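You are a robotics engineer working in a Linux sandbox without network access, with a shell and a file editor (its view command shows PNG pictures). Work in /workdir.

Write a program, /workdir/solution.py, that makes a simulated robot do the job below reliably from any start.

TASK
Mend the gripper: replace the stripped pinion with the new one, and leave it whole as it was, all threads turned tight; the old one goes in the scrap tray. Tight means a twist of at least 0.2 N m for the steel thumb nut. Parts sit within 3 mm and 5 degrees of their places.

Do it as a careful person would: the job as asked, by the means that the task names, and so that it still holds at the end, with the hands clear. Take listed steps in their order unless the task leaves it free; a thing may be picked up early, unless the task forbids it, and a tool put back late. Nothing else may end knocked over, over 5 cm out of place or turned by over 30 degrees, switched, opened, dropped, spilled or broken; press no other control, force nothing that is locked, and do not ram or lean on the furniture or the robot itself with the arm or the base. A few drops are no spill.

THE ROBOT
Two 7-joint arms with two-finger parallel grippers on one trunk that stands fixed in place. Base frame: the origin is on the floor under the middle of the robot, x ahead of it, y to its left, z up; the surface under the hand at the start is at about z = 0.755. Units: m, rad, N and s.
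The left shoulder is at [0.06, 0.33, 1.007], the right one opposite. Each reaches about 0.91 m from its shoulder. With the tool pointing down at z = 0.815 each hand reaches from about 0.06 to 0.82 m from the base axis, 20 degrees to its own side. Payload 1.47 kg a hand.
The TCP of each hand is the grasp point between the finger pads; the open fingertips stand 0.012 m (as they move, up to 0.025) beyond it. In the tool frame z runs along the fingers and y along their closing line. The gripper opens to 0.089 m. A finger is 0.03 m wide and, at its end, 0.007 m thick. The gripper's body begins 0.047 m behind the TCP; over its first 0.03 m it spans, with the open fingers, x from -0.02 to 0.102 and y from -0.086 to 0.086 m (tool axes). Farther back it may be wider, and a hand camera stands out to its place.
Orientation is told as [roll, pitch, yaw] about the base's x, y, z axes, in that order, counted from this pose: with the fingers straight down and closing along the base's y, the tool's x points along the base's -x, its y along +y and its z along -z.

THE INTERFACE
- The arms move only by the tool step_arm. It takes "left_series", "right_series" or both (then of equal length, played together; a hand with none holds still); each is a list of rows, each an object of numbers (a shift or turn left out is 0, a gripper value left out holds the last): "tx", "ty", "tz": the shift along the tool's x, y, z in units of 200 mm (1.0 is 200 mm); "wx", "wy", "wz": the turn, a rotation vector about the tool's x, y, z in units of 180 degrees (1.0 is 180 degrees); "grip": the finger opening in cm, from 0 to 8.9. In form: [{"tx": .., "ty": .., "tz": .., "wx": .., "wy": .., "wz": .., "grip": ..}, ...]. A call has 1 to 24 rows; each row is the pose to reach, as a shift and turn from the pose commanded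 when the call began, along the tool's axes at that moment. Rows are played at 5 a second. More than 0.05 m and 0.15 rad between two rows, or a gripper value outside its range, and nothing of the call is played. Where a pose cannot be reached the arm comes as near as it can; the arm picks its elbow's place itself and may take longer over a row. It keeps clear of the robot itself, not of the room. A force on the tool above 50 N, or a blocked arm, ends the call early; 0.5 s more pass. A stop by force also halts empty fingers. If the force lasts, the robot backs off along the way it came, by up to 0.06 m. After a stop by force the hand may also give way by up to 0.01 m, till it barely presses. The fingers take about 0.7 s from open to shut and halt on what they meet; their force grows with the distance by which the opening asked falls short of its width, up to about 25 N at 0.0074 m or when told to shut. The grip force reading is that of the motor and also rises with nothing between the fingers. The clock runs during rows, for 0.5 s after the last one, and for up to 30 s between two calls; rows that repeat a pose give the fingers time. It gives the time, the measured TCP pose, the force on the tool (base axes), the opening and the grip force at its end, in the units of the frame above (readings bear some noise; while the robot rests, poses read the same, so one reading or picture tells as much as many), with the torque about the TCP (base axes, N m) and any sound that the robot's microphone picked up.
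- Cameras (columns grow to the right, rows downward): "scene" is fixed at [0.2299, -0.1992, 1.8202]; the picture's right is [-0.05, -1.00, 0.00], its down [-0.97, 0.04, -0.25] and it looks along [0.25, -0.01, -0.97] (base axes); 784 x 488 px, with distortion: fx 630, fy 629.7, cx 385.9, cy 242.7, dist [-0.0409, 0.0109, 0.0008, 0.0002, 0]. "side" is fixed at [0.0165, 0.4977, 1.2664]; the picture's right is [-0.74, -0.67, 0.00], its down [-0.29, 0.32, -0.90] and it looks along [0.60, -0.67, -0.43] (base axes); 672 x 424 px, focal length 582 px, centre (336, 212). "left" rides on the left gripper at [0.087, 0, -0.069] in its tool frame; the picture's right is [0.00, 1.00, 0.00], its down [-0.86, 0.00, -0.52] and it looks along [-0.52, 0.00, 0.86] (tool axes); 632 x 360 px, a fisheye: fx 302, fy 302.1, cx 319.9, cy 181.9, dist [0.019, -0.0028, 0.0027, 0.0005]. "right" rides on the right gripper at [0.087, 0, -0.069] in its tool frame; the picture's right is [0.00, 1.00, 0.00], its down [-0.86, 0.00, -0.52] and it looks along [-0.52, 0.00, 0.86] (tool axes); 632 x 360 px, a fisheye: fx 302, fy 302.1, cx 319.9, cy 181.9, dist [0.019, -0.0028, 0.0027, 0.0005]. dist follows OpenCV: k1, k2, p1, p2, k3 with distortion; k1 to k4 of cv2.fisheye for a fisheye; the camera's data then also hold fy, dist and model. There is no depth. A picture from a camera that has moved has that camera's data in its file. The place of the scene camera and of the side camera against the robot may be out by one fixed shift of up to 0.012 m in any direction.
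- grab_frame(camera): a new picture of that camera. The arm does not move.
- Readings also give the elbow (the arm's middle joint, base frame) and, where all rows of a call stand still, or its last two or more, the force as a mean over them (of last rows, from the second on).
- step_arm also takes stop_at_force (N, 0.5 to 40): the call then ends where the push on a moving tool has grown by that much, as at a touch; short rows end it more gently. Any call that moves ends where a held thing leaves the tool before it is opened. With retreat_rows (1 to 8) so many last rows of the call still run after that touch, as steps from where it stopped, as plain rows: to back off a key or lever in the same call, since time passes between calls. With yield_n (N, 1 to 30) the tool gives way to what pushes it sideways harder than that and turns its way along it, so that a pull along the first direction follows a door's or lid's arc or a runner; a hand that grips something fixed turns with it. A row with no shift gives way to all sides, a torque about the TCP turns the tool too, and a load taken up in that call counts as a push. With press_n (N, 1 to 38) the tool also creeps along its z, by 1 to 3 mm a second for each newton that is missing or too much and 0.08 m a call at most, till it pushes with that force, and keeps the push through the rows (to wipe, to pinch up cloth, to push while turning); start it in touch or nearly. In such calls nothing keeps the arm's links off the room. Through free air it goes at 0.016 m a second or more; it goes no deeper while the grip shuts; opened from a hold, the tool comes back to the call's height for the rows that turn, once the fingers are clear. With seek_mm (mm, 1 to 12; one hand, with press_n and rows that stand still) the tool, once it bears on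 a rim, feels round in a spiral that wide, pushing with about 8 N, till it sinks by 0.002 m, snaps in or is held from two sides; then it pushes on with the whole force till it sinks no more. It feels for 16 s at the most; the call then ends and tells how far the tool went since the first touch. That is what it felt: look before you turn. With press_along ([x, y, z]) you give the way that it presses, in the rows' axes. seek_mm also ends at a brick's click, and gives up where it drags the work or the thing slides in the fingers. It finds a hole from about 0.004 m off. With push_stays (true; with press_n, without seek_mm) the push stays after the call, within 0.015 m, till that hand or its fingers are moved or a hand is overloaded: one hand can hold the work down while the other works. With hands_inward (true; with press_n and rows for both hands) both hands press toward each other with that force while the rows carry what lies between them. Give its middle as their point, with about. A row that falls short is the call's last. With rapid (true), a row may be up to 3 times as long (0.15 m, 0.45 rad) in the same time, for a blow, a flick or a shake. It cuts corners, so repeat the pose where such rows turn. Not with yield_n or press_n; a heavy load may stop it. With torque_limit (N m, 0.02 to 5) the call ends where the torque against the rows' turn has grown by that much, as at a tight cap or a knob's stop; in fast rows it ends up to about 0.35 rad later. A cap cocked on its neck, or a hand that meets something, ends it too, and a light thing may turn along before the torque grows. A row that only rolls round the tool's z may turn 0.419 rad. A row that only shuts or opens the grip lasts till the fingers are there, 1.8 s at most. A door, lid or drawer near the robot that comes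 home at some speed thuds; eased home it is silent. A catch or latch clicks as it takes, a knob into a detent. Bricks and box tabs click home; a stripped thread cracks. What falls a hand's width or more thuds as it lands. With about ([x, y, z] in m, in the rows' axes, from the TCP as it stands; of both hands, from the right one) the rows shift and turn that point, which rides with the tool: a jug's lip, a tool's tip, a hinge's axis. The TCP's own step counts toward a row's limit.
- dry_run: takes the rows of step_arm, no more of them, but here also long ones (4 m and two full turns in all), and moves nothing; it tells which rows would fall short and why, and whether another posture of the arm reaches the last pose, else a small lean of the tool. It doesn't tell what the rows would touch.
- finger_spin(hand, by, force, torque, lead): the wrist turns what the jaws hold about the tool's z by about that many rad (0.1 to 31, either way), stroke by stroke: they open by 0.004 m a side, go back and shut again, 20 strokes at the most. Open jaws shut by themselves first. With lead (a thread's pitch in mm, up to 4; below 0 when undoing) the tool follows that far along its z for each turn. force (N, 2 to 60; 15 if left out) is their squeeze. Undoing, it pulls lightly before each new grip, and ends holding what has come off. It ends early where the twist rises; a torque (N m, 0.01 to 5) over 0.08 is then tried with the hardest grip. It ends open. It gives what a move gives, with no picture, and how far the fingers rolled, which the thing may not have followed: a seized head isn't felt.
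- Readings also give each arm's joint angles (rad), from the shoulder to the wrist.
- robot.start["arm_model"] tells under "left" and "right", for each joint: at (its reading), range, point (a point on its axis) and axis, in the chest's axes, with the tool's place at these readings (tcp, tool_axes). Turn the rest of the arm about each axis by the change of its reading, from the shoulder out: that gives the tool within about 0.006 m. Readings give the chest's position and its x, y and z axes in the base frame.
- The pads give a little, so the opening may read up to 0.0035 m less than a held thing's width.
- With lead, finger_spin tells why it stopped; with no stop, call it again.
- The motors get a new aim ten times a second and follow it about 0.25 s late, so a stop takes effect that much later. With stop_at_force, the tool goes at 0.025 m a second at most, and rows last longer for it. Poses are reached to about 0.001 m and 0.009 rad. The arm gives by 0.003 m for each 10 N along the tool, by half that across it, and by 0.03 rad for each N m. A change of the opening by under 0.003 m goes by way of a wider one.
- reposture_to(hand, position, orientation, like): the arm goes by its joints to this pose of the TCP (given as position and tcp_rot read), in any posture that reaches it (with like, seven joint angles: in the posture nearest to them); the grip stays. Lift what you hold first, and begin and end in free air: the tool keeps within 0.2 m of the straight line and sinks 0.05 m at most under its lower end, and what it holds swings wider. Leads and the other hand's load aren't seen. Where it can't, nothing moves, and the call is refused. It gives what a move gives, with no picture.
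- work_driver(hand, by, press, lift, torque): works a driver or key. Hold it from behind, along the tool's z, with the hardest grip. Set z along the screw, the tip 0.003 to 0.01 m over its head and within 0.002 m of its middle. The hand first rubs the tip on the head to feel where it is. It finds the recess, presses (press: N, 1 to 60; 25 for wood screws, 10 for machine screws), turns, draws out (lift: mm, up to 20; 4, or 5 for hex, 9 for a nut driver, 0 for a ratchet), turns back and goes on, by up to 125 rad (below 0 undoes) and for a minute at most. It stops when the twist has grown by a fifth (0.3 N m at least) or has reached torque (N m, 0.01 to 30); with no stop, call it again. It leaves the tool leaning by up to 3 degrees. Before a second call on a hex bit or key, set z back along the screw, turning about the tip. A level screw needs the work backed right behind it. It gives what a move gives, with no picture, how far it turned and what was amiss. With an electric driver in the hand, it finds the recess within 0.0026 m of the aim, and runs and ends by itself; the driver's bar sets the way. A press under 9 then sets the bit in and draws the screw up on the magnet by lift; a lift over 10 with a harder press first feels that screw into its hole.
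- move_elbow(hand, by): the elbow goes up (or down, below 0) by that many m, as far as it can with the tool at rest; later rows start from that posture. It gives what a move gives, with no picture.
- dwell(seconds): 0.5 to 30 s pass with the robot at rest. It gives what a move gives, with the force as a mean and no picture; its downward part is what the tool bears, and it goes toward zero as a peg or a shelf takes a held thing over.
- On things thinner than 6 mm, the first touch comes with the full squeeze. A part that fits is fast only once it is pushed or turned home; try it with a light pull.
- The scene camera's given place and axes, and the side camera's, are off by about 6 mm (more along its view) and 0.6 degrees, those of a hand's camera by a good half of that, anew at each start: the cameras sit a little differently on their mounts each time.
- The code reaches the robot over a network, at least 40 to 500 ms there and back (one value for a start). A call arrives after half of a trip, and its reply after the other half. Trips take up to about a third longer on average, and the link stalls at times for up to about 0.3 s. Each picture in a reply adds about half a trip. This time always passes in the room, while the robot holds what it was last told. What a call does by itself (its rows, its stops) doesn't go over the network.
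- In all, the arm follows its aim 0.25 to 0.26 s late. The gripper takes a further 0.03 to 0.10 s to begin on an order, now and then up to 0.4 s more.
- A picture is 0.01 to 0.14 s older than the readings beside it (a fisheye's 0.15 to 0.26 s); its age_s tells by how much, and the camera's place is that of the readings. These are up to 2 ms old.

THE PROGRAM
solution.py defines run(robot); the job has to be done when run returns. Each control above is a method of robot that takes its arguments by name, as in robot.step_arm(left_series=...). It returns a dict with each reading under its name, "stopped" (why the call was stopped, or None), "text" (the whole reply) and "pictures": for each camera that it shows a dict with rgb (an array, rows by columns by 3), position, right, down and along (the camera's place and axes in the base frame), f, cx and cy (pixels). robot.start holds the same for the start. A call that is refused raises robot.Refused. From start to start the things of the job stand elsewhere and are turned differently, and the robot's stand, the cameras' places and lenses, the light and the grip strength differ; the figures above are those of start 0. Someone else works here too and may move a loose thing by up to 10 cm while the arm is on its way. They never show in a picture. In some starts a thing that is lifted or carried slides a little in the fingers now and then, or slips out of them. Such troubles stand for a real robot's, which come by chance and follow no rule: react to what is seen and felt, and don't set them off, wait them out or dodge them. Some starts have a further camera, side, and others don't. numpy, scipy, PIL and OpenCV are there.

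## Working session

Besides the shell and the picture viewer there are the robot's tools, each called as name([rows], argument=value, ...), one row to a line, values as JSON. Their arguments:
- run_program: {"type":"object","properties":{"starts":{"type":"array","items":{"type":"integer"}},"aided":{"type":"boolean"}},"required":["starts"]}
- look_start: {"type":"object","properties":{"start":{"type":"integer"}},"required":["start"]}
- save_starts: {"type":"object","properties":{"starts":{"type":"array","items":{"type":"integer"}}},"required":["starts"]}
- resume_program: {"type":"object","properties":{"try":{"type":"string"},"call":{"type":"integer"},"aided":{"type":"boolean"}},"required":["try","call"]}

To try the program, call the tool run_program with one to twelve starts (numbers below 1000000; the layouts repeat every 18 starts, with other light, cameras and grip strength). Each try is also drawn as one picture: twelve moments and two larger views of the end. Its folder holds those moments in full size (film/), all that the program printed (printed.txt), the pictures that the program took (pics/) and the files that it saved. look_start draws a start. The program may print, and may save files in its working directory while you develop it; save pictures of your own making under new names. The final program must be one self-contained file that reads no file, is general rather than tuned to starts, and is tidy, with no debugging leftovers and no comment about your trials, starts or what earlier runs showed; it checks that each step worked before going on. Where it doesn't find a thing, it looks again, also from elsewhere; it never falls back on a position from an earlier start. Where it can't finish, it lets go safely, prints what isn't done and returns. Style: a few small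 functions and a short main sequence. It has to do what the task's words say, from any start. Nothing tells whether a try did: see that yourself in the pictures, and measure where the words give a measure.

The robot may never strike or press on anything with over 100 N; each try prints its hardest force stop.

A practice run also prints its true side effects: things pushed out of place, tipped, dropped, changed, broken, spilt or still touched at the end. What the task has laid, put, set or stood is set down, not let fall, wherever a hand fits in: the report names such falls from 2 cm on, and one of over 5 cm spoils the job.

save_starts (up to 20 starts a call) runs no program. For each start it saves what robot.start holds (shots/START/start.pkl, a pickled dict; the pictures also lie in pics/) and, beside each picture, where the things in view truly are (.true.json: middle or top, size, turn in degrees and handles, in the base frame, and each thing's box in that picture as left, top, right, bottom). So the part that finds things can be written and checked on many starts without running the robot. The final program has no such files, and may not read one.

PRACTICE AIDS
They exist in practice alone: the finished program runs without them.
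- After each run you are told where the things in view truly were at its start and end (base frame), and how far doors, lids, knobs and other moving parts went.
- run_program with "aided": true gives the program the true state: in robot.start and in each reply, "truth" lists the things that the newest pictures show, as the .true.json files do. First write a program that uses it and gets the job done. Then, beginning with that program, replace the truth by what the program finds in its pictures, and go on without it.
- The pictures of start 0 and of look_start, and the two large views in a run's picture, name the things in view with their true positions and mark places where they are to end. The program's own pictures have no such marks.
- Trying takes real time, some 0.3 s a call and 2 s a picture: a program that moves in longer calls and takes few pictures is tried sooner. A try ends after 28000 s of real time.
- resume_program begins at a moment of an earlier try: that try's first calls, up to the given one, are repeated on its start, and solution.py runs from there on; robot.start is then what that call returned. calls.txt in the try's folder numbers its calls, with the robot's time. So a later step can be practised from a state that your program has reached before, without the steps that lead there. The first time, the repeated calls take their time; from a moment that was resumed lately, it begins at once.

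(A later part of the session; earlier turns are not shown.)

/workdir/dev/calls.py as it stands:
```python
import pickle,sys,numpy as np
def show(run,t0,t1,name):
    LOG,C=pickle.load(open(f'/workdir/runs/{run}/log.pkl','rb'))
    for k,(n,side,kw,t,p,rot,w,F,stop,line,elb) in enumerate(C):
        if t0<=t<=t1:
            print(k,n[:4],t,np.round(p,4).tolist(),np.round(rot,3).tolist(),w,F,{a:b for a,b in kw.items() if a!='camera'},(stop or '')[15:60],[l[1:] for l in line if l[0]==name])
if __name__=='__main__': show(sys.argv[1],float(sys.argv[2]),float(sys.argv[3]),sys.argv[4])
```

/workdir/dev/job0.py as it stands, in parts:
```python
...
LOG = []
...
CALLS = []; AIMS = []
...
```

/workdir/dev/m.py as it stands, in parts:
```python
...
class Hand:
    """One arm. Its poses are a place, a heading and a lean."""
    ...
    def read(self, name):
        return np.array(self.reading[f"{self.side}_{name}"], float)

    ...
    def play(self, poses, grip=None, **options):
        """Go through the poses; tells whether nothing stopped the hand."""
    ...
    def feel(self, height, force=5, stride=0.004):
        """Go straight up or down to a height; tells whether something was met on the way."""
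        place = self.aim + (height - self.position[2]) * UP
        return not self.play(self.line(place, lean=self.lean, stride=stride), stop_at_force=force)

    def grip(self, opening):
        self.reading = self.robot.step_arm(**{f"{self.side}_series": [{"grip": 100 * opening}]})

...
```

run_program(starts=[37,38,39,41,43,44,46,48,50,52,53,47], aided=true)

```text
start 37: the program ran to its end; ended at 588 s after 359 calls; force stops 0; side effects: none; picture: runs/017_start37/film.png
truly, at the start (base frame, m): pinion middle [0.56, -0.319, 0.767], turned -78.0 degrees; bronze sleeve middle [0.57, -0.07, 0.845], turned -90.0 degrees; bearing bridge middle [0.57, -0.07, 0.857], turned -90.0 degrees; steel thumb nut middle [0.57, -0.018, 0.869], turned -90.0 degrees; steel thumb nut middle [0.57, -0.122, 0.869], turned -90.0 degrees; stripped pinion middle [0.57, -0.07, 0.827], turned -90.0 degrees; scrap top [0.546, 0.073, 0.763], turned -8.0 degrees; scrap tray middle [0.546, 0.074, 0.773], turned -8.0 degrees
truly, at the end (base frame, m): pinion middle [0.57, -0.07, 0.827], turned -178.0 degrees; bronze sleeve middle [0.57, -0.07, 0.845], turned -90.0 degrees; bearing bridge middle [0.57, -0.07, 0.857], turned -90.0 degrees; steel thumb nut middle [0.57, -0.018, 0.869], turned -143.0 degrees; steel thumb nut middle [0.57, -0.122, 0.869], turned -76.0 degrees; stripped pinion middle [0.545, 0.073, 0.775], turned -90.0 degrees; scrap top [0.546, 0.073, 0.763], turned -8.0 degrees; scrap tray middle [0.546, 0.074, 0.773], turned -8.0 degrees; gripper leaflet middle [0.731, -0.365, 0.888], turned -89.0 degrees
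done

start 38: the program ran to its end; ended at 666 s after 335 calls; force stops 0; side effects: none; picture: runs/017_start38/film.png
truly, at the start (base frame, m): pinion middle [0.506, -0.244, 0.767], turned 65.0 degrees; bronze sleeve middle [0.62, -0.02, 0.845], turned -90.0 degrees; bearing bridge middle [0.62, -0.02, 0.857], turned -90.0 degrees; steel thumb nut middle [0.62, 0.032, 0.869], turned -90.0 degrees; steel thumb nut middle [0.62, -0.072, 0.869], turned -90.0 degrees; stripped pinion middle [0.62, -0.02, 0.827], turned -90.0 degrees; scrap top [0.608, 0.127, 0.763], turned 78.0 degrees
truly, at the end (base frame, m): pinion middle [0.62, -0.02, 0.827], turned 89.0 degrees; bronze sleeve middle [0.62, -0.02, 0.845], turned -90.0 degrees; bearing bridge middle [0.62, -0.02, 0.857], turned -90.0 degrees; steel thumb nut middle [0.62, 0.032, 0.869], turned -126.0 degrees; steel thumb nut middle [0.62, -0.072, 0.869], turned -55.0 degrees; stripped pinion middle [0.586, 0.107, 0.777], turned -90.0 degrees; scrap top [0.608, 0.127, 0.763], turned 78.0 degrees; scrap tray middle [0.608, 0.128, 0.773], turned 78.0 degrees; gripper leaflet middle [0.742, -0.324, 0.888], turned -96.0 degrees
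done

start 39: the program ran to its end; ended at 646 s after 401 calls; force stops 0; side effects: none; picture: runs/017_start39/film.png
truly, at the start (base frame, m): pinion middle [0.477, -0.061, 0.767], turned -10.0 degrees; bearing bridge middle [0.52, 0.08, 0.857], turned -90.0 degrees; steel thumb nut middle [0.52, 0.132, 0.869], turned -90.0 degrees; steel thumb nut middle [0.52, 0.028, 0.869], turned -90.0 degrees; stripped pinion middle [0.52, 0.08, 0.827], turned -90.0 degrees; scrap top [0.48, 0.29, 0.759], turned -90.0 degrees; gripper leaflet middle [0.658, -0.223, 0.888], turned -87.0 degrees; scrap tray middle [0.48, 0.29, 0.769], turned -90.0 degrees
truly, at the end (base frame, m): pinion middle [0.52, 0.08, 0.827], turned 179.0 degrees; bearing bridge middle [0.521, 0.08, 0.857], turned -90.0 degrees; steel thumb nut middle [0.52, 0.132, 0.869], turned -97.0 degrees; steel thumb nut middle [0.52, 0.028, 0.869], turned -62.0 degrees; stripped pinion middle [0.48, 0.289, 0.771], turned -90.0 degrees; scrap top [0.48, 0.29, 0.759], turned -90.0 degrees; scrap tray middle [0.48, 0.29, 0.769], turned -90.0 degrees; gripper leaflet middle [0.658, -0.223, 0.888], turned -87.0 degrees
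done

start 41: the program ran to its end; ended at 781 s after 460 calls; force stops 0; side effects: none; picture: runs/017_start41/film.png
truly, at the start (base frame, m): pinion middle [0.51, 0.238, 0.771], turned -94.0 degrees; bronze sleeve middle [0.42, 0.23, 0.845], turned -90.0 degrees; bearing bridge middle [0.42, 0.23, 0.857], turned -90.0 degrees; steel thumb nut middle [0.42, 0.282, 0.869], turned -90.0 degrees; steel thumb nut middle [0.42, 0.178, 0.869], turned -90.0 degrees; stripped pinion middle [0.42, 0.23, 0.827], turned -90.0 degrees; scrap top [0.38, 0.44, 0.759], turned -90.0 degrees; gripper leaflet middle [0.501, -0.081, 0.888], turned -87.0 degrees; scrap tray middle [0.38, 0.44, 0.769], turned -90.0 degrees
truly, at the end (base frame, m): pinion middle [0.42, 0.23, 0.827], turned 2.0 degrees; bronze sleeve middle [0.42, 0.23, 0.845], turned -90.0 degrees; bearing bridge middle [0.42, 0.23, 0.857], turned -90.0 degrees; steel thumb nut middle [0.42, 0.282, 0.869], turned -67.0 degrees; steel thumb nut middle [0.42, 0.178, 0.869], turned -72.0 degrees; stripped pinion middle [0.38, 0.439, 0.771], turned -90.0 degrees; scrap top [0.382, 0.44, 0.759], turned -90.0 degrees; scrap tray middle [0.382, 0.44, 0.769], turned -90.0 degrees; gripper leaflet middle [0.501, -0.081, 0.888], turned -87.0 degrees
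362.9 the pinion sits askew
394.7 the left hand was stopped: stopped in row 7 (left hand): the held thing left the tool; the commanded pose is now the measured one
done

start 43: the program ran to its end; ended at 547 s after 336 calls; force stops 0; side effects: none; picture: runs/017_start43/film.png
truly, at the start (base frame, m): pinion middle [0.369, -0.2, 0.767], turned 51.0 degrees; bearing bridge middle [0.47, -0.07, 0.857], turned -90.0 degrees; steel thumb nut middle [0.47, -0.018, 0.869], turned -90.0 degrees; steel thumb nut middle [0.47, -0.122, 0.869], turned -90.0 degrees; stripped pinion middle [0.47, -0.07, 0.827], turned -90.0 degrees; scrap top [0.43, 0.14, 0.759], turned -90.0 degrees; scrap tray middle [0.43, 0.14, 0.769], turned -90.0 degrees; gripper leaflet middle [0.605, -0.383, 0.888], turned -93.0 degrees
truly, at the end (base frame, m): pinion middle [0.47, -0.07, 0.827], turned 0.0 degrees; bearing bridge middle [0.47, -0.07, 0.857], turned -90.0 degrees; steel thumb nut middle [0.47, -0.018, 0.869], turned -68.0 degrees; steel thumb nut middle [0.47, -0.122, 0.869], turned 168.0 degrees; stripped pinion middle [0.43, 0.14, 0.771], turned -80.0 degrees; scrap top [0.43, 0.14, 0.759], turned -90.0 degrees; scrap tray middle [0.43, 0.14, 0.769], turned -90.0 degrees; gripper leaflet middle [0.605, -0.383, 0.888], turned -93.0 degrees
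done

start 44: the program ran to its end; ended at 523 s after 320 calls; force stops 0; side effects: none; picture: runs/017_start44/film.png
truly, at the start (base frame, m): pinion middle [0.539, -0.131, 0.767], turned -76.0 degrees; bearing bridge middle [0.62, 0.03, 0.857], turned -90.0 degrees; steel thumb nut middle [0.62, 0.082, 0.869], turned -90.0 degrees; steel thumb nut middle [0.62, -0.022, 0.869], turned -90.0 degrees; stripped pinion middle [0.62, 0.03, 0.827], turned -90.0 degrees; scrap top [0.58, 0.24, 0.759], turned -90.0 degrees; scrap tray middle [0.58, 0.24, 0.769], turned -90.0 degrees
truly, at the end (base frame, m): pinion middle [0.62, 0.03, 0.827], turned 90.0 degrees; bronze sleeve middle [0.62, 0.03, 0.845], turned -92.0 degrees; bearing bridge middle [0.62, 0.031, 0.857], turned -90.0 degrees; steel thumb nut middle [0.449, 0.13, 0.762], turned -83.0 degrees; steel thumb nut middle [0.182, -0.123, 0.053], turned -104.0 degrees; stripped pinion middle [0.577, 0.24, 0.771], turned -90.0 degrees; scrap top [0.58, 0.24, 0.759], turned -90.0 degrees; gripper leaflet middle [0.741, -0.276, 0.888], turned -87.0 degrees; scrap tray middle [0.58, 0.24, 0.769], turned -90.0 degrees
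431.9 the bronze sleeve is no longer there
521.6 the steel thumb nut is not in the fingers (0.0)
NOT DONE the left hand was stopped: stopped in row 1 (left hand): the held thing left the tool; the commanded pose is now the measured one

start 46: the program ran to its end; ended at 259 s after 145 calls; force stops 0; side effects: none; picture: runs/017_start46/film.png
truly, at the start (base frame, m): pinion middle [0.445, -0.241, 0.767], turned -167.0 degrees; bearing bridge middle [0.62, 0.03, 0.857], turned -90.0 degrees; steel thumb nut middle [0.62, 0.082, 0.869], turned -90.0 degrees; steel thumb nut middle [0.62, -0.022, 0.869], turned -90.0 degrees; stripped pinion middle [0.62, 0.03, 0.827], turned -90.0 degrees; scrap top [0.604, 0.166, 0.764], turned -11.0 degrees; scrap tray middle [0.604, 0.167, 0.773], turned -11.0 degrees; gripper leaflet middle [0.78, -0.288, 0.888], turned -89.0 degrees
truly, at the end (base frame, m): pinion middle [0.445, -0.241, 0.767], turned -167.0 degrees; bronze sleeve middle [0.62, 0.03, 0.845], turned -90.0 degrees; bearing bridge middle [0.54, -0.077, 0.759], turned -29.0 degrees; steel thumb nut middle [0.46, 0.139, 0.762], turned -84.0 degrees; steel thumb nut middle [0.46, 0.229, 0.762], turned -129.0 degrees; stripped pinion middle [0.62, 0.03, 0.827], turned -90.0 degrees; scrap top [0.604, 0.166, 0.764], turned -11.0 degrees; scrap tray middle [0.604, 0.167, 0.773], turned -11.0 degrees; gripper leaflet middle [0.78, -0.288, 0.888], turned -89.0 degrees
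257.8 the bearing bridge is not in the fingers (0.0047)
NOT DONE the left hand was stopped: stopped in row 2 (left hand): the held thing left the tool; the commanded pose is now the measured one

start 48: the program ran to its end; ended at 623 s after 358 calls; force stops 0; side effects: none; picture: runs/017_start48/film.png
truly, at the start (base frame, m): pinion middle [0.503, -0.347, 0.767], turned -11.0 degrees; bronze sleeve middle [0.57, -0.07, 0.845], turned -90.0 degrees; bearing bridge middle [0.57, -0.07, 0.857], turned -90.0 degrees; steel thumb nut middle [0.57, -0.018, 0.869], turned -90.0 degrees; steel thumb nut middle [0.57, -0.122, 0.869], turned -90.0 degrees; stripped pinion middle [0.57, -0.07, 0.827], turned -90.0 degrees; scrap top [0.53, 0.14, 0.759], turned -90.0 degrees; scrap tray middle [0.53, 0.14, 0.769], turned -90.0 degrees; gripper leaflet middle [0.703, -0.386, 0.888], turned -91.0 degrees
truly, at the end (base frame, m): pinion middle [0.57, -0.07, 0.827], turned 1.0 degrees; bronze sleeve middle [0.57, -0.07, 0.845], turned -90.0 degrees; bearing bridge middle [0.57, -0.07, 0.857], turned -90.0 degrees; steel thumb nut middle [0.57, -0.018, 0.869], turned 167.0 degrees; steel thumb nut middle [0.57, -0.122, 0.869], turned -94.0 degrees; stripped pinion middle [0.53, 0.14, 0.771], turned -90.0 degrees; scrap top [0.53, 0.14, 0.759], turned -90.0 degrees; scrap tray middle [0.53, 0.14, 0.769], turned -90.0 degrees; gripper leaflet middle [0.703, -0.386, 0.888], turned -91.0 degrees
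done

start 50: the program ran to its end; ended at 636 s after 339 calls; force stops 0; side effects: none; picture: runs/017_start50/film.png
truly, at the start (base frame, m): pinion middle [0.365, -0.259, 0.767], turned -143.0 degrees; bronze sleeve middle [0.47, -0.07, 0.845], turned -90.0 degrees; bearing bridge middle [0.47, -0.07, 0.857], turned -90.0 degrees; steel thumb nut middle [0.47, -0.018, 0.869], turned -90.0 degrees; steel thumb nut middle [0.47, -0.122, 0.869], turned -90.0 degrees; stripped pinion middle [0.47, -0.07, 0.827], turned -90.0 degrees; scrap top [0.47, 0.073, 0.759], turned 178.0 degrees; gripper leaflet middle [0.571, -0.381, 0.888], turned -92.0 degrees; scrap tray middle [0.47, 0.073, 0.769], turned 178.0 degrees
truly, at the end (base frame, m): pinion middle [0.47, -0.07, 0.827], turned 179.0 degrees; bronze sleeve middle [0.47, -0.07, 0.845], turned -75.0 degrees; bearing bridge middle [0.47, -0.07, 0.857], turned -90.0 degrees; steel thumb nut middle [0.47, -0.018, 0.869], turned -67.0 degrees; steel thumb nut middle [0.47, -0.122, 0.869], turned 161.0 degrees; stripped pinion middle [0.471, 0.072, 0.771], turned -90.0 degrees; scrap top [0.471, 0.074, 0.759], turned 178.0 degrees; scrap tray middle [0.471, 0.074, 0.769], turned 178.0 degrees; gripper leaflet middle [0.571, -0.381, 0.888], turned -92.0 degrees
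349.3 the bronze sleeve is no longer there
done

start 52: the program ran to its end; ended at 776 s after 477 calls; force stops 0; side effects: none; picture: runs/017_start52/film.png
truly, at the start (base frame, m): pinion middle [0.503, -0.114, 0.767], turned -97.0 degrees; bearing bridge middle [0.52, 0.03, 0.857], turned -90.0 degrees; steel thumb nut middle [0.52, 0.082, 0.869], turned -90.0 degrees; steel thumb nut middle [0.52, -0.022, 0.869], turned -90.0 degrees; stripped pinion middle [0.52, 0.03, 0.827], turned -90.0 degrees; scrap top [0.48, 0.24, 0.759], turned -90.0 degrees; scrap tray middle [0.48, 0.24, 0.769], turned -90.0 degrees; gripper leaflet middle [0.669, -0.275, 0.888], turned -90.0 degrees
truly, at the end (base frame, m): pinion middle [0.52, 0.03, 0.827], turned 92.0 degrees; bearing bridge middle [0.52, 0.03, 0.857], turned 90.0 degrees; steel thumb nut middle [0.52, 0.082, 0.869], turned -78.0 degrees; steel thumb nut middle [0.52, -0.022, 0.869], turned -43.0 degrees; stripped pinion middle [0.479, 0.239, 0.771], turned -90.0 degrees; scrap top [0.48, 0.24, 0.759], turned -90.0 degrees; scrap tray middle [0.48, 0.24, 0.769], turned -90.0 degrees; gripper leaflet middle [0.669, -0.275, 0.888], turned -90.0 degrees
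399.7 the left hand fell short
458.2 the left hand was stopped: stopped in row 7 (left hand): the held thing left the tool; the commanded pose is now the measured one
done

start 53: the program ran to its end; ended at 663 s after 371 calls; force stops 0; side effects: none; picture: runs/017_start53/film.png
truly, at the start (base frame, m): pinion middle [0.478, -0.314, 0.767], turned -96.0 degrees; bearing bridge middle [0.62, -0.07, 0.857], turned -90.0 degrees; steel thumb nut middle [0.62, -0.018, 0.869], turned -90.0 degrees; steel thumb nut middle [0.62, -0.122, 0.869], turned -90.0 degrees; stripped pinion middle [0.62, -0.07, 0.827], turned -90.0 degrees; scrap top [0.58, 0.14, 0.759], turned -90.0 degrees; scrap tray middle [0.58, 0.14, 0.769], turned -90.0 degrees; gripper leaflet middle [0.773, -0.38, 0.888], turned -94.0 degrees
truly, at the end (base frame, m): pinion middle [0.62, -0.07, 0.827], turned -88.0 degrees; bearing bridge middle [0.62, -0.07, 0.857], turned -90.0 degrees; steel thumb nut middle [0.62, -0.018, 0.869], turned -166.0 degrees; steel thumb nut middle [0.62, -0.122, 0.869], turned -112.0 degrees; stripped pinion middle [0.56, 0.122, 0.771], turned -90.0 degrees; scrap top [0.581, 0.141, 0.759], turned -90.0 degrees; scrap tray middle [0.581, 0.141, 0.769], turned -90.0 degrees; gripper leaflet middle [0.773, -0.38, 0.888], turned -94.0 degrees
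done

start 47: the program ran to its end; ended at 650 s after 383 calls; force stops 0; side effects: none; picture: runs/017_start47/film.png
truly, at the start (base frame, m): pinion middle [0.479, -0.259, 0.767], turned 112.0 degrees; bearing bridge middle [0.57, -0.12, 0.857], turned -90.0 degrees; steel thumb nut middle [0.57, -0.068, 0.869], turned -90.0 degrees; steel thumb nut middle [0.57, -0.172, 0.869], turned -90.0 degrees; stripped pinion middle [0.57, -0.12, 0.827], turned -90.0 degrees; scrap top [0.53, 0.09, 0.759], turned -90.0 degrees; gripper leaflet middle [0.668, -0.421, 0.888], turned -89.0 degrees; scrap tray middle [0.53, 0.09, 0.769], turned -90.0 degrees
truly, at the end (base frame, m): pinion middle [0.57, -0.12, 0.827], turned 0.0 degrees; bearing bridge middle [0.57, -0.12, 0.857], turned -90.0 degrees; steel thumb nut middle [0.57, -0.068, 0.869], turned 172.0 degrees; steel thumb nut middle [0.57, -0.172, 0.869], turned 163.0 degrees; stripped pinion middle [0.529, 0.092, 0.771], turned -90.0 degrees; scrap top [0.531, 0.091, 0.759], turned -90.0 degrees; scrap tray middle [0.531, 0.091, 0.769], turned -90.0 degrees; gripper leaflet middle [0.668, -0.421, 0.888], turned -89.0 degrees
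done
```

```bash
cd /workdir
for s in 37 38 39 41 43 44 46 47 48 50 52 53; do echo "== $s"; grep -E "TROUBLE|fit |seek|wiggle|free after|seated|limit|relay|via|spot|set " runs/017_start$s/notes.txt | grep -v transfer | cut -c1-75 | tr '\n' '|' | sed 's/  */ /g; s/steel thumb nut/nut/g; s/bearing bridge/bridge/g; s/bronze sleeve/sleeve/g; s/\([0-9]\.[0-9][0-9][0-9]\)[0-9]*/\1/g; s/\[(\[[^|]*//g'; echo; done
```

```text
== 37
 free after 38.904| spot [-0.17 0.1 ] 0.057| set nut 0.3| free after 39.632| spot [-0.09 -0.19] 0.056| set nut -0.1| spot [-0.17 -0.17] 0.053| set bridge -0.4| spot [-0.16 0.18] 0.057| set sleeve -0.3| set stripped pinion 0.7| fit pinion True 19.5| wiggle -0.6| fit sleeve True 20.8| seek 0.3| fit bridge True 20.5| seek -0.1| fit nut True 0.6| seated after 37.895 [ 0.000 -0.000 0.027]| limit True 22.084 28.4 | fit nut True 0.2| seated after 37.880 [-0.000 0.000 0.026]| limit True 11.470 27.4 |
== 38
 free after 39.227| spot [-0.15 0.11] 0.054| set nut 0.7| free after 40.255| spot [-0.06 -0.31] 0.059| set nut 0.7| spot [-0.17 -0.36] 0.056| set bridge -1.2| spot [-0.18 -0.17] 0.048| set sleeve 0.3| set stripped pinion 2.6| fit pinion True -0.2| fit sleeve True 0.2| fit bridge True 0.2| fit nut True -0.0| seated after 37.895 [ 0. -0.000 0.027]| limit True 6.071 27.6 | fit nut False 0.6| seated after 37.903 [-0.001 0.000 0.024]| limit True 0.463 28.0 |
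== 39
 free after 38.705| spot [0.1 0.16] 0.057| set nut -1.0| free after 39.116| spot [-0.17 0.09] 0.053| set nut 2.8| spot [-0.14 -0.17] 0.062| set bridge 0.2| spot [0.1 0.24] 0.059| set sleeve 3.5| set stripped pinion 0.5| fit pinion True 0.4| fit sleeve True 0.2| fit bridge True 0.2| fit nut True 0.5| seated after 38.456 [0. 0.000 0.027]| limit True 19.840 20.9 | fit nut True 5.8| seek -1.2| seated after 37.900 [-0.001 0. 0.026]| limit True 7.088 21.1 |
== 41
 free after 39.284| spot [0.15 0.09] 0.056| set nut 0.3| free after 38.833| spot [1.800e-01 3.330e-16] 0.059| set nut -0.8| spot [-0.11 -0.19] 0.061| set bridge 0.8| spot [0.1 0.16] 0.056| set sleeve -0.2| set stripped pinion -0.8|TROUBLE the pinion sits askew| spot [0.19 0.18] 0.059| set pinion 4.5|TROUBLE the left hand was stopped: stopped in row 7 (left hand): the held t| fit pinion True 19.9| wiggle 4.1| wiggle -1.2| fit sleeve True -0.2| fit bridge True 20.4| seek -0.3| fit nut True 0.5| seated after 37.843 [ 0.000 -0.000 0.028]| limit True 13.946 28.2 | fit nut True 6.9| seek 0.4| seated after 37.954 [ 0.000 -0.000 0.028 ]| limit True 19.391 27.7 |
== 43
 free after 40.220| spot [-0.17 0.1 ] 0.054| set nut -0.4| free after 37.867| spot [-0.05 -0.22] 0.062| set nut 0.8| spot [0.16 0.03] 0.062| set bridge -0.3| spot [-0.17 0.18] 0.051| set sleeve -0.7| set stripped pinion 0.4| fit pinion True 0.1| fit sleeve True -0.2| fit bridge True -0.6| fit nut True 5.9| seek 0.1| seated after 38.252 [ 0.000 -0.000 0.026]| limit True 1.227 21.8 | fit nut True -0.6| seated after 37.910 [0.000 0.000 0.027]| limit True 5.183 21.8 |
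== 44
 free after 38.505| spot [-0.17 0.1 ] 0.054| set nut 0.5| free after 39.529| spot [-0.17 -0.17] 0.057| set nut 0.3| spot [-0.17 0.23] 0.045| set bridge -0.7| spot [2.220e-16 3.500e-01] 0.062| set sleeve -0.1| set stripped pinion -0.1| fit pinion True 44.4| seek -0.4|TROUBLE the sleeve is no longer there| fit sleeve True 0.6| fit bridge True 0.8|TROUBLE the nut is not in the fingers (0.0)|
== 46
 free after 38.507| spot [-0.16 0.11] 0.060| set nut -0.2| free after 37.648| spot [-0.16 0.2 ] 0.060| set nut 0.0|TROUBLE the bridge is not in the fingers (0.004)|
== 47
 free after 37.937| spot [-0.17 0.1 ] 0.054| set nut 1.4| free after 38.417| spot [-0.08 -0.23] 0.059| set nut -1.2| spot [-0.17 -0.17] 0.046| set bridge 0.4| spot [-0.17 0.18] 0.051| set sleeve -0.7| set stripped pinion -0.1| fit pinion True -0.3| fit sleeve True 20.5| seek -0.2| fit bridge True 0.2| fit nut True 5.5| seek -0.8| seated after 37.871 [0.000 0.001 0.026]| limit True 26.338 27.4 | fit nut True 5.3| seek -0.7| seated after 37.856 [-1.00e-04 1.00e-04 2.53e-02]| limit True 21.705 27.1 |
== 48
 free after 38.900| spot [-0.05 -0.19] 0.056| set nut 0.3| free after 39.627| spot [-0.17 0.1 ] 0.054| set nut 3.7| spot [-0.15 -0.17] 0.055| set bridge 0.1| spot [-0.17 0.18] 0.051| set sleeve -0.9| set stripped pinion 0.3| fit pinion True 43.6| wiggle 14.9| wiggle -1.2| fit sleeve True 20.3| seek 0.0| fit bridge True 0.1| fit nut True 0.4| seated after 37.996 [-0.000 0.000 0.030]| limit True 13.986 28.2 | fit nut True -0.0| seated after 37.909 [0.000 0.000 0.027]| limit True 31.736 27.7 |
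== 50
 free after 40.217| spot [-0.14 0.11] 0.055| set nut 0.0| free after 37.864| spot [-0.14 0.19] 0.054| set nut 2.1| spot [0.16 0.03] 0.060| set bridge 0.7| spot [-0.08 -0.27] 0.054| set sleeve -0.6| set stripped pinion -1.6| fit pinion True 44.0| seek 0.1|TROUBLE the sleeve is no longer there| fit sleeve True -0.3| fit bridge True -0.2| fit nut True 0.3| seated after 37.886 [ 0.000 -0.000 0.027]| limit True 8.606 26.6 | fit nut True 0.5| seated after 37.918 [-0.000 0.000 0.028]| limit True 3.336 27.1 |
== 52
 free after 38.973| spot [0.1 0.16] 0.057| set nut -1.0| free after 39.378| spot [-0.17 0.1 ] 0.054| set nut -0.5| spot [-0.14 -0.17] 0.062| set bridge 0.0| spot [0.1 0.24] 0.059| set sleeve 0.2| set stripped pinion -0.5| fit pinion True 8.0| wiggle -1.7|TROUBLE the left hand fell short| fit sleeve True 0.1|TROUBLE the left hand was stopped: stopped in row 7 (left hand): the held t| fit bridge True -0.4| fit nut True 0.3| seated after 37.901 [0.000 0.001 0.027]| limit True 7.363 27.9 | fit nut True 0.5| seated after 37.881 [-0.000 -0.000 0.028]| limit True 4.882 28.1 |
== 53
 free after 38.373| spot [-0.03 -0.19] 0.079| set nut 0.4| free after 39.187| spot [-0.17 0.1 ] 0.054| set nut -1.2| spot [-0.03 -0.33] 0.061| set bridge -0.3| spot [-0.17 0.18] 0.051| set sleeve -0.2| set stripped pinion 0.0| fit pinion True 18.9| wiggle -1.2| fit sleeve True 0.3| fit bridge True 5.8| wiggle 0.2| fit nut True -1.4| seated after 38.162 [ 0.001 -0.001 0.028 ]| limit True 2.559 24.0 | fit nut True 0.3| seated after 37.888 [ 0.000 -0.000 0.027]| limit True 33.308 23.7 |
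```

```bash
cd /workdir && cat > dev/events.py <<'EOF'
import pickle,sys,glob,numpy as np
from scipy.spatial.transform import Rotation as R
HOLD={'steel thumb nut':.021,'bearing bridge':.0223,'bronze sleeve':.0207,'pinion':.026,'stripped pinion':.026}
def events(d):
    LOG,C=pickle.load(open(d+'/log.pkl','rb'))
    print('==',d)
    last={}; held=None
    for k,(n,side,kw,t,p,rot,w,F,stop,line,elb) in enumerate(C):
        cur={}
        for l in line:
            if l[0] in HOLD or l[0]=='scrap tray':
                cur.setdefault(l[0],[]).append(l)
        for name,ls in cur.items():
            for l in ls:
                c=np.array(l[1:4]); prev=last.get(name,[])
                if not prev: continue
                q=min(prev,key=lambda x:np.linalg.norm(np.array(x[0][1:4])-c)); pc=np.array(q[0][1:4]); pp=q[1]
                near=np.linalg.norm(c-p+[0,0,HOLD.get(name,0)])<0.02; pnear=np.linalg.norm(pc-pp+[0,0,HOLD.get(name,0)])<0.02
                if near and pnear and w>0.01:
                    a=R.from_euler('xyz',rot).inv().apply(c-p); b=R.from_euler('xyz',q[2]).inv().apply(pc-pp)
                    if abs(w-q[3])<0.001 and np.linalg.norm(p-pp)>0.004 and np.linalg.norm(c-pc)>0.003 and (np.linalg.norm(a-b)>0.0025 or abs((l[5] or 0)-(q[0][5] or 0))>2):
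                        print(f'  {k} t{t} SLIDE {name} {np.round(1000*(a-b),1)} tilt {q[0][5]}->{l[5]} {kw}')
                elif np.linalg.norm(c-pc)>0.006 and len(prev)>=len(ls) and not near:
                    print(f'  {k} t{t} {"DROP" if pnear else "MOVED"} {name} {pc}->{c} yaw {q[0][4]}->{l[4]} tilt {l[5]} hand {np.round(pp,3)}->{np.round(p,3)} w {w} {(stop or "")[:50]}')
        for name,ls in cur.items():
            old=[x for x in last.get(name,[])]
            new=[(l,p,rot,w) for l in ls]
            if name=='steel thumb nut' and len(new)==1 and len(old)==2:
                new.append(max(old,key=lambda x:np.linalg.norm(np.array(x[0][1:4])-np.array(new[0][0][1:4]))))
            last[name]=new
for d in sorted(glob.glob(f'/workdir/runs/{sys.argv[1]}*')):
    try: events(d)
    except FileNotFoundError: pass
EOF
python3 dev/events.py 017 | cut -c1-250; python3 dev/events.py 016 | cut -c1-250
```

```text
== /workdir/runs/017_start37
== /workdir/runs/017_start38
== /workdir/runs/017_start39
== /workdir/runs/017_start41
  227 t394.7 DROP pinion [0.614 0.41  0.909]->[0.583 0.388 0.767] yaw -10.0->-17.0 tilt 0 hand [0.614 0.41  0.935]->[0.475 0.28  0.934] w 0.0001 stopped in row 7 (left hand): the held thing left 
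== /workdir/runs/017_start43
== /workdir/runs/017_start44
  243 t431.9 MOVED bronze sleeve [0.617 0.38  0.761]->[0.65  0.362 0.761] yaw -90.0->-90.0 tilt 0 hand [0.619 0.382 0.93 ]->[0.62  0.382 0.826] w 0.029 
  244 t431.9 MOVED bronze sleeve [0.65  0.362 0.761]->[0.682 0.345 0.761] yaw -90.0->-119.0 tilt 0 hand [0.62  0.382 0.826]->[0.62  0.382 0.826] w 0.029 
  245 t433.8 MOVED bronze sleeve [0.682 0.345 0.761]->[0.692 0.339 0.761] yaw -119.0->-119.0 tilt 0 hand [0.62  0.382 0.826]->[0.621 0.381 0.933] w 0.029 
  317 t521.6 DROP steel thumb nut [ 0.448 -0.139  0.771]->[ 0.186 -0.136  0.058] yaw -18.0->-43.0 tilt 56 hand [ 0.448 -0.14   0.792]->[ 0.447 -0.139  0.932] w 0.0 
  318 t522.5 MOVED steel thumb nut [ 0.186 -0.136  0.058]->[ 0.182 -0.123  0.053] yaw -43.0->-104.0 tilt 0 hand [ 0.447 -0.139  0.932]->[ 0.447 -0.139  0.931] w 0.0 stopped in row 1 (left hand): the held thing left 
== /workdir/runs/017_start46
  142 t257.8 DROP bearing bridge [0.619 0.03  0.883]->[ 0.57  -0.073  0.799] yaw -90.0->-36.0 tilt 149 hand [0.619 0.03  0.906]->[0.619 0.032 0.935] w 0.0047 
  143 t258.8 MOVED bearing bridge [ 0.57  -0.073  0.799]->[ 0.54  -0.077  0.759] yaw -36.0->-29.0 tilt 0 hand [0.619 0.032 0.935]->[0.619 0.032 0.934] w 0.0003 stopped in row 2 (left hand): the held thing left 
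== /workdir/runs/017_start47
== /workdir/runs/017_start48
  106 t217.8 SLIDE steel thumb nut [-0.2 -0.2 -3.8] tilt 0->0 {}
  261 t421.0 SLIDE steel thumb nut [-0.5 -0.7 -2.6] tilt 1->0 {}
== /workdir/runs/017_start50
  180 t349.3 MOVED bronze sleeve [ 0.391 -0.34   0.761]->[ 0.33  -0.329  0.761] yaw -90.0->-75.0 tilt 0 hand [ 0.391 -0.341  0.932]->[ 0.39  -0.34   0.827] w 0.0297 
  181 t349.3 MOVED bronze sleeve [ 0.33  -0.329  0.761]->[ 0.312 -0.325  0.761] yaw -75.0->-75.0 tilt 0 hand [ 0.39  -0.34   0.827]->[ 0.39  -0.34   0.827] w 0.0297 
== /workdir/runs/017_start52
  281 t458.2 DROP bearing bridge [ 0.384 -0.142  0.911]->[ 0.415 -0.105  0.759] yaw -90.0->-90.0 tilt 0 hand [ 0.384 -0.142  0.934]->[0.509 0.013 0.932] w 0.0001 stopped in row 7 (left hand): the held thing left 
== /workdir/runs/017_start53
== /workdir/runs/016_start36
  277 t470.4 DROP pinion [ 0.459 -0.21   0.906]->[ 0.488 -0.194  0.767] yaw 110.0->135.0 tilt 0 hand [ 0.458 -0.21   0.932]->[ 0.517 -0.177  0.932] w 0.0 stopped in row 10 (right hand): the held thing lef
== /workdir/runs/016_start39
== /workdir/runs/016_start41
```

```bash
cd /workdir
python3 dev/calls.py 017_start44 514 523 'steel thumb nut' | cut -c1-260; sed -n 312,320p runs/017_start44/calls.txt; python3 dev/calls.py 017_start46 250 260 'bearing bridge'| cut -c1-260; sed -n 138,145p runs/017_start46/calls.txt;  python3 dev/calls.py 017_start48 205 222 'steel thumb nut' | cut -c1-260;  python3 dev/calls.py 017_start48 412 430 'steel thumb nut' | cut -c1-260
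```

```text
312 step 514.6 [0.4461, -0.1418, 0.7829] [0.0, 0.0, -1.573] 0.039 [-0.1, 0.5, 0.2] {}  [(0.449, 0.13, 0.762, -83.0, 0), (0.448, -0.139, 0.762, -18.0, 0)]
313 step 515.8 [0.4471, -0.1399, 0.7829] [0.0, 0.0, -1.571] 0.039 [0.2, 0.2, -0.7] {}  [(0.449, 0.13, 0.762, -83.0, 0), (0.448, -0.139, 0.762, -18.0, 0)]
314 step 516.9 [0.4478, -0.1393, 0.783] [0.0, 0.0, -1.573] 0.039 [0.7, -0.1, -0.1] {}  [(0.449, 0.13, 0.762, -83.0, 0), (0.448, -0.139, 0.762, -18.0, 0)]
315 step 518.3 [0.4477, -0.1394, 0.783] [0.0, 0.0, -1.573] 0.0254 [-0.6, 0.8, -0.2] {}  [(0.449, 0.13, 0.762, -83.0, 0), (0.448, -0.139, 0.762, -18.0, 1)]
316 step 519.8 [0.4481, -0.1395, 0.7917] [0.0, -0.002, -1.573] 0.0254 [0.1, 0.4, 0.1] {'stop_at_force': 10}  [(0.449, 0.13, 0.762, -83.0, 0), (0.448, -0.139, 0.771, -18.0, 1)]
317 step 521.6 [0.4471, -0.1388, 0.9316] [0.0, -0.002, -1.573] 0.0 [0.1, 0.0, -0.3] {}  [(0.449, 0.13, 0.762, -83.0, 0), (0.186, -0.136, 0.058, -43.0, 56)]
318 step 522.5 [0.4473, -0.1388, 0.9309] [0.0, 0.0, -1.573] 0.0 [0.0, -0.7, -0.2] {} 1 (left hand): the held thing left the tool;  [(0.449, 0.13, 0.762, -83.0, 0), (0.182, -0.123, 0.053, -104.0, 0)]
319 grab 522.5 [0.4473, -0.1388, 0.9309] [0.0, 0.0, -1.573] 0.0 [0.0, -0.7, -0.2] {}  [(0.449, 0.13, 0.762, -83.0, 0), (0.182, -0.123, 0.053, -104.0, 0)]
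312 513.5 s step_arm
313 514.6 s step_arm
314 515.8 s step_arm
315 516.9 s step_arm
316 518.3 s step_arm
317 519.8 s step_arm
318 521.6 s step_arm
319 522.5 s step_arm
320 522.7 s grab_frame
136 step 250.4 [0.6203, 0.0295, 0.8927] [0.0, 0.0, -1.564] 0.0408 [0.6, -0.1, 0.4] {}  [(0.62, 0.03, 0.857, -90.0, 0)]
137 step 251.4 [0.6202, 0.0305, 0.8913] [-0.002, 0.0, -1.564] 0.0408 [-0.4, -0.4, 0.1] {}  [(0.62, 0.03, 0.857, -90.0, 0)]
138 step 252.8 [0.6192, 0.0306, 0.8802] [-0.002, 0.0, -1.564] 0.0408 [-1.1, 1.3, 0.0] {'stop_at_force': 5}  [(0.62, 0.03, 0.857, -90.0, 0)]
139 step 253.7 [0.6203, 0.0305, 0.8801] [-0.002, 0.0, -1.564] 0.0408 [0.8, -0.7, -0.1] {}  [(0.62, 0.03, 0.857, -90.0, 0)]
140 step 254.7 [0.6203, 0.0305, 0.8802] [-0.002, 0.002, -1.564] 0.0278 [0.3, 0.4, 0.6] {}  [(0.62, 0.03, 0.858, -90.0, 1)]
141 step 256.9 [0.6194, 0.0301, 0.9057] [-0.002, 0.0, -1.564] 0.0278 [-1.0, -0.2, -0.5] {'stop_at_force': 10}  [(0.619, 0.03, 0.883, -90.0, 1)]
142 step 257.8 [0.6192, 0.032, 0.9347] [0.0, 0.0, -1.564] 0.0047 [-0.2, -0.6, 1.0] {}  [(0.57, -0.073, 0.799, -36.0, 149)]
143 step 258.8 [0.6188, 0.032, 0.9339] [-0.002, 0.0, -1.564] 0.0003 [0.3, -0.1, 0.4] {} 2 (left hand): the held thing left the tool;  [(0.54, -0.077, 0.759, -29.0, 0)]
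144 grab 258.8 [0.6188, 0.032, 0.9339] [-0.002, 0.0, -1.564] 0.0003 [0.3, -0.1, 0.4] {}  [(0.54, -0.077, 0.759, -29.0, 0)]
138 251.4 s step_arm
139 252.8 s step_arm
140 253.7 s step_arm
141 254.7 s step_arm
142 256.9 s step_arm
143 257.8 s step_arm
144 258.8 s step_arm
145 258.9 s grab_frame
99 step 205.2 [0.57, -0.1217, 0.8962] [-0.004, 0.0, 0.001] 0.0257 [-0.2, 0.1, 0.1] {}  [(0.52, -0.26, 0.762, -119.0, 0), (0.57, -0.122, 0.875, -142.0, 0)]
100 step 208.0 [0.5698, -0.1228, 0.8961] [-0.002, -0.002, -2.833] 0.0334 [-1.0, -0.2, -0.1] {}  [(0.52, -0.26, 0.762, -119.0, 0), (0.57, -0.122, 0.875, -142.0, 0)]
101 step 210.7 [0.5701, -0.1223, 0.8977] [0.002, 0.005, 0.0] 0.0256 [0.5, 0.7, -0.7] {}  [(0.52, -0.26, 0.762, -119.0, 0), (0.57, -0.122, 0.876, 20.0, 0)]
102 step 212.3 [0.5693, -0.1224, 0.9061] [0.002, 0.005, -0.002] 0.0256 [0.7, 0.2, -0.7] {'stop_at_force': 11}  [(0.52, -0.26, 0.762, -119.0, 0), (0.569, -0.122, 0.885, 20.0, 0)]
103 step 213.3 [0.5692, -0.1226, 0.907] [0.002, 0.005, -0.002] 0.0256 [0.3, -0.4, -0.3] {'stop_at_force': 10}  [(0.52, -0.26, 0.762, -119.0, 0), (0.569, -0.122, 0.885, 20.0, 0)]
104 step 214.4 [0.5685, -0.1221, 0.933] [0.002, 0.005, -0.002] 0.0256 [-0.6, -0.4, -0.4] {}  [(0.52, -0.26, 0.762, -119.0, 0), (0.568, -0.122, 0.912, 20.0, 0)]
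105 grab 214.4 [0.5685, -0.1221, 0.933] [0.002, 0.005, -0.002] 0.0256 [-0.6, -0.4, -0.4] {}  [(0.52, -0.26, 0.762, -119.0, 0), (0.568, -0.122, 0.912, 20.0, 0)]
106 step 217.8 [0.4011, 0.0295, 0.9338] [0.0, -0.002, -1.574] 0.025 [-0.3, -0.1, 0.0] {}  [(0.52, -0.26, 0.762, -119.0, 0), (0.401, 0.03, 0.909, -75.0, 0)]
107 step 219.4 [0.3991, 0.0292, 0.8085] [0.0, -0.002, -1.573] 0.025 [0.3, -0.4, -0.3] {}  [(0.52, -0.26, 0.762, -119.0, 0), (0.399, 0.029, 0.784, -75.0, 0)]
255 step 412.9 [0.4004, 0.0303, 0.8004] [0.0, 0.0, -1.573] 0.0389 [-0.9, -0.1, -0.6] {}  [(0.52, -0.26, 0.762, -119.0, 0), (0.401, 0.03, 0.762, -75.0, 0)]
256 step 414.0 [0.4016, 0.03, 0.8005] [0.0, 0.0, -1.573] 0.0389 [0.0, -0.5, 0.2] {}  [(0.52, -0.26, 0.762, -119.0, 0), (0.401, 0.03, 0.762, -75.0, 0)]
257 step 415.8 [0.4014, 0.0295, 0.7816] [0.0, 0.0, -1.573] 0.0389 [0.3, 0.2, -0.8] {'stop_at_force': 5}  [(0.52, -0.26, 0.762, -119.0, 0), (0.401, 0.03, 0.762, -75.0, 0)]
258 step 416.8 [0.4013, 0.0296, 0.7825] [0.0, 0.0, -1.573] 0.0389 [0.8, -0.3, 0.4] {}  [(0.52, -0.26, 0.762, -119.0, 0), (0.401, 0.03, 0.762, -75.0, 0)]
259 step 417.9 [0.4013, 0.0296, 0.7824] [0.0, 0.0, -1.573] 0.0253 [-0.8, -1.5, 0.0] {}  [(0.52, -0.26, 0.762, -119.0, 0), (0.401, 0.03, 0.762, -75.0, 1)]
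260 step 419.3 [0.4009, 0.0295, 0.7915] [0.0, 0.0, -1.573] 0.0253 [-0.1, -0.7, -0.6] {'stop_at_force': 10}  [(0.52, -0.26, 0.762, -119.0, 0), (0.401, 0.03, 0.771, -75.0, 1)]
261 step 421.0 [0.4006, 0.031, 0.9331] [0.0, 0.0, -1.573] 0.0253 [0.3, 0.1, -1.2] {}  [(0.52, -0.26, 0.762, -119.0, 0), (0.4, 0.032, 0.91, -75.0, 0)]
262 grab 421.0 [0.4006, 0.031, 0.9331] [0.0, 0.0, -1.573] 0.0253 [0.3, 0.1, -1.2] {}  [(0.52, -0.26, 0.762, -119.0, 0), (0.4, 0.032, 0.91, -75.0, 0)]
263 step 423.2 [0.5707, -0.1221, 0.9329] [0.0, 0.0, -1.573] 0.0253 [0.3, 0.3, -0.7] {}  [(0.52, -0.26, 0.762, -119.0, 0), (0.571, -0.121, 0.91, -75.0, 0)]
264 grab 423.2 [0.5707, -0.1221, 0.9329] [0.0, 0.0, -1.573] 0.0253 [0.3, 0.3, -0.7] {}  [(0.52, -0.26, 0.762, -119.0, 0), (0.571, -0.121, 0.91, -75.0, 0)]
265 step 424.6 [0.5703, -0.1234, 0.9092] [0.0, 0.0, -1.573] 0.0253 [0.0, -0.4, -1.0] {}  [(0.52, -0.26, 0.762, -119.0, 0), (0.57, -0.122, 0.886, -75.0, 0)]
266 step 426.2 [0.5701, -0.1229, 0.8983] [-0.002, 0.0, -1.573] 0.0253 [0.4, 0.0, 0.2] {'stop_at_force': 6} 5 (right hand): the force on the tool changed [(0.52, -0.26, 0.762, -119.0, 0), (0.57, -0.122, 0.875, -75.0, 0)]
267 step 427.8 [0.5695, -0.1222, 0.8981] [-0.002, -0.009, -2.829] 0.0253 [-1.2, 1.2, -2.1] {'torque_limit': 0.15}  [(0.52, -0.26, 0.762, -119.0, 0), (0.57, -0.122, 0.875, -147.0, 0)]
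```

```bash
cd /workdir && cat > dev/t3.py <<'EOF'
def run(robot):
    robot.start.setdefault('arm_model',{s:{'point':[[0.06,y,0]]} for s,y in(('left',.33),('right',-.33))})
    h=Hand(robot,'left'); name='bearing bridge'
    def say(t): print(t,h.reading['t'],h.position,h.width,h.read('gripper_force'),[(o['centre'],o['yaw'],o['tilt']) for o in h.reading['truth'] if o['name']==name],str(h.reading['stopped'])[:60])
    h.grip(GRIP); say('grip')
    h.feel(0.9058,force=10); say('feel')
    h.play(h.line(np.r_[h.aim[:2],0.933])); say('rise')
    for k in range(4):
        h.play(h.line(h.aim+[-0.06 if k%2==0 else 0.06,0,0])); say('move')
EOF
(cat dev/m.py; echo "GRIP=0.0248"; cat dev/t3.py) > solution.py
```

```text
(no output)
```

resume_program(try="017_start46", call=140, aided=true)

```text
start 46: the program ran to its end; ended at 264 s after 7 calls; force stops 0; side effects: none; picture: runs/018_start46/film.png
truly, at the start (base frame, m): pinion middle [0.445, -0.241, 0.767], turned -167.0 degrees; bearing bridge middle [0.62, 0.03, 0.857], turned -90.0 degrees; steel thumb nut middle [0.62, 0.082, 0.869], turned -90.0 degrees; steel thumb nut middle [0.62, -0.022, 0.869], turned -90.0 degrees; stripped pinion middle [0.62, 0.03, 0.827], turned -90.0 degrees; scrap top [0.604, 0.166, 0.764], turned -11.0 degrees; scrap tray middle [0.604, 0.167, 0.773], turned -11.0 degrees; gripper leaflet middle [0.78, -0.288, 0.888], turned -89.0 degrees
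truly, at the end (base frame, m): pinion middle [0.445, -0.241, 0.767], turned -167.0 degrees; bearing bridge middle [0.62, 0.03, 0.857], turned -90.0 degrees; steel thumb nut middle [0.46, 0.139, 0.762], turned -84.0 degrees; steel thumb nut middle [0.46, 0.229, 0.762], turned -129.0 degrees; stripped pinion middle [0.62, 0.03, 0.827], turned -90.0 degrees; scrap top [0.604, 0.166, 0.764], turned -11.0 degrees; scrap tray middle [0.604, 0.167, 0.773], turned -11.0 degrees; gripper leaflet middle [0.78, -0.288, 0.888], turned -89.0 degrees
grip 254.7 [0.6205 0.0308 0.8804] 0.0281 11.1 [([0.62, 0.03, 0.858], -90.0, 1)] None
feel 256.9 [0.6195 0.0301 0.9054] 0.0281 11.7 [([0.62, 0.03, 0.883], -90.0, 1)] None
rise 258.8 [0.6187 0.0322 0.9332] 0.0251 0.2 [([0.62, 0.03, 0.857], -90.0, 0)] stopped in row 2 (left hand): the held thing left the tool; 
move 260.0 [0.5589 0.0306 0.9329] 0.0251 0.1 [([0.62, 0.03, 0.857], -90.0, 0)] None
move 261.2 [0.6182 0.0321 0.9313] 0.0251 0.1 [([0.62, 0.03, 0.857], -90.0, 0)] None
move 262.4 [0.559  0.0317 0.9328] 0.0251 0.1 [([0.62, 0.03, 0.857], -90.0, 0)] None
move 263.7 [0.6181 0.0323 0.9325] 0.0251 0.0 [([0.62, 0.03, 0.857], -90.0, 0)] None
```

```bash
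cd /workdir; (cat dev/m.py; echo "GRIP=0.0"; cat dev/t3.py) > solution.py
```

```text
(no output)
```

resume_program(try="017_start46", call=140, aided=true)

```text
start 46: the program ran to its end; ended at 263 s after 7 calls; force stops 0; side effects: gr bridge is still touched; picture: runs/019_start46/film.png
truly, at the start (base frame, m): pinion middle [0.445, -0.241, 0.767], turned -167.0 degrees; bearing bridge middle [0.62, 0.03, 0.857], turned -90.0 degrees; steel thumb nut middle [0.62, 0.082, 0.869], turned -90.0 degrees; steel thumb nut middle [0.62, -0.022, 0.869], turned -90.0 degrees; stripped pinion middle [0.62, 0.03, 0.827], turned -90.0 degrees; scrap top [0.604, 0.166, 0.764], turned -11.0 degrees; scrap tray middle [0.604, 0.167, 0.773], turned -11.0 degrees; gripper leaflet middle [0.78, -0.288, 0.888], turned -89.0 degrees
truly, at the end (base frame, m): pinion middle [0.445, -0.241, 0.767], turned -167.0 degrees; bronze sleeve middle [0.62, 0.03, 0.845], turned -90.0 degrees; bearing bridge middle [0.619, 0.029, 0.909], turned -90.0 degrees; steel thumb nut middle [0.46, 0.139, 0.762], turned -84.0 degrees; steel thumb nut middle [0.46, 0.229, 0.762], turned -129.0 degrees; stripped pinion middle [0.62, 0.03, 0.827], turned -90.0 degrees; scrap top [0.604, 0.166, 0.764], turned -11.0 degrees; scrap tray middle [0.604, 0.167, 0.773], turned -11.0 degrees; gripper leaflet middle [0.78, -0.288, 0.888], turned -89.0 degrees
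grip 254.7 [0.6205 0.0309 0.8804] 0.0281 27.8 [([0.62, 0.03, 0.858], -90.0, 1)] None
feel 256.9 [0.6194 0.0303 0.9057] 0.0281 28.4 [([0.619, 0.03, 0.883], -90.0, 1)] None
rise 258.0 [0.6185 0.0316 0.9336] 0.0281 27.8 [([0.619, 0.031, 0.911], -90.0, 1)] None
move 259.2 [0.5592 0.0298 0.9324] 0.0281 27.9 [([0.559, 0.029, 0.91], -90.0, 1)] None
move 260.3 [0.6189 0.0308 0.9312] 0.0281 27.7 [([0.619, 0.03, 0.908], -90.0, 1)] None
move 261.5 [0.5594 0.0304 0.933 ] 0.0281 27.5 [([0.559, 0.03, 0.91], -90.0, 1)] None
move 262.7 [0.6191 0.0299 0.9322] 0.0281 28.4 [([0.619, 0.029, 0.91], -90.0, 1)] None
```

resume_program(try="017_start46", call=140, aided=true)

```text
start 46: the program ran to its end; ended at 263 s after 7 calls; force stops 0; side effects: gr bridge is still touched; picture: runs/020_start46/film.png
truly, at the start (base frame, m): pinion middle [0.445, -0.241, 0.767], turned -167.0 degrees; bearing bridge middle [0.62, 0.03, 0.857], turned -90.0 degrees; steel thumb nut middle [0.62, 0.082, 0.869], turned -90.0 degrees; steel thumb nut middle [0.62, -0.022, 0.869], turned -90.0 degrees; stripped pinion middle [0.62, 0.03, 0.827], turned -90.0 degrees; scrap top [0.604, 0.166, 0.764], turned -11.0 degrees; scrap tray middle [0.604, 0.167, 0.773], turned -11.0 degrees; gripper leaflet middle [0.78, -0.288, 0.888], turned -89.0 degrees
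truly, at the end (base frame, m): pinion middle [0.445, -0.241, 0.767], turned -167.0 degrees; bronze sleeve middle [0.62, 0.03, 0.845], turned -90.0 degrees; bearing bridge middle [0.619, 0.03, 0.909], turned -90.0 degrees; steel thumb nut middle [0.46, 0.139, 0.762], turned -84.0 degrees; steel thumb nut middle [0.46, 0.229, 0.762], turned -129.0 degrees; stripped pinion middle [0.62, 0.03, 0.827], turned -90.0 degrees; scrap top [0.604, 0.166, 0.764], turned -11.0 degrees; scrap tray middle [0.604, 0.167, 0.773], turned -11.0 degrees; gripper leaflet middle [0.78, -0.288, 0.888], turned -89.0 degrees
grip 254.7 [0.6205 0.0309 0.8804] 0.0281 27.8 [([0.62, 0.03, 0.858], -90.0, 1)] None
feel 256.9 [0.6194 0.0303 0.9057] 0.0281 28.4 [([0.619, 0.03, 0.883], -90.0, 1)] None
rise 257.9 [0.6191 0.0321 0.934 ] 0.0281 27.9 [([0.619, 0.032, 0.911], -90.0, 1)] None
move 259.0 [0.5592 0.0295 0.9327] 0.0281 27.9 [([0.559, 0.029, 0.91], -90.0, 1)] None
move 260.2 [0.6181 0.0307 0.9311] 0.0281 27.6 [([0.618, 0.03, 0.908], -90.0, 1)] None
move 261.4 [0.5593 0.031  0.9329] 0.0281 27.7 [([0.56, 0.03, 0.91], -90.0, 1)] None
move 262.6 [0.6188 0.0306 0.932 ] 0.0281 28.4 [([0.619, 0.03, 0.909], -90.0, 1)] None
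```

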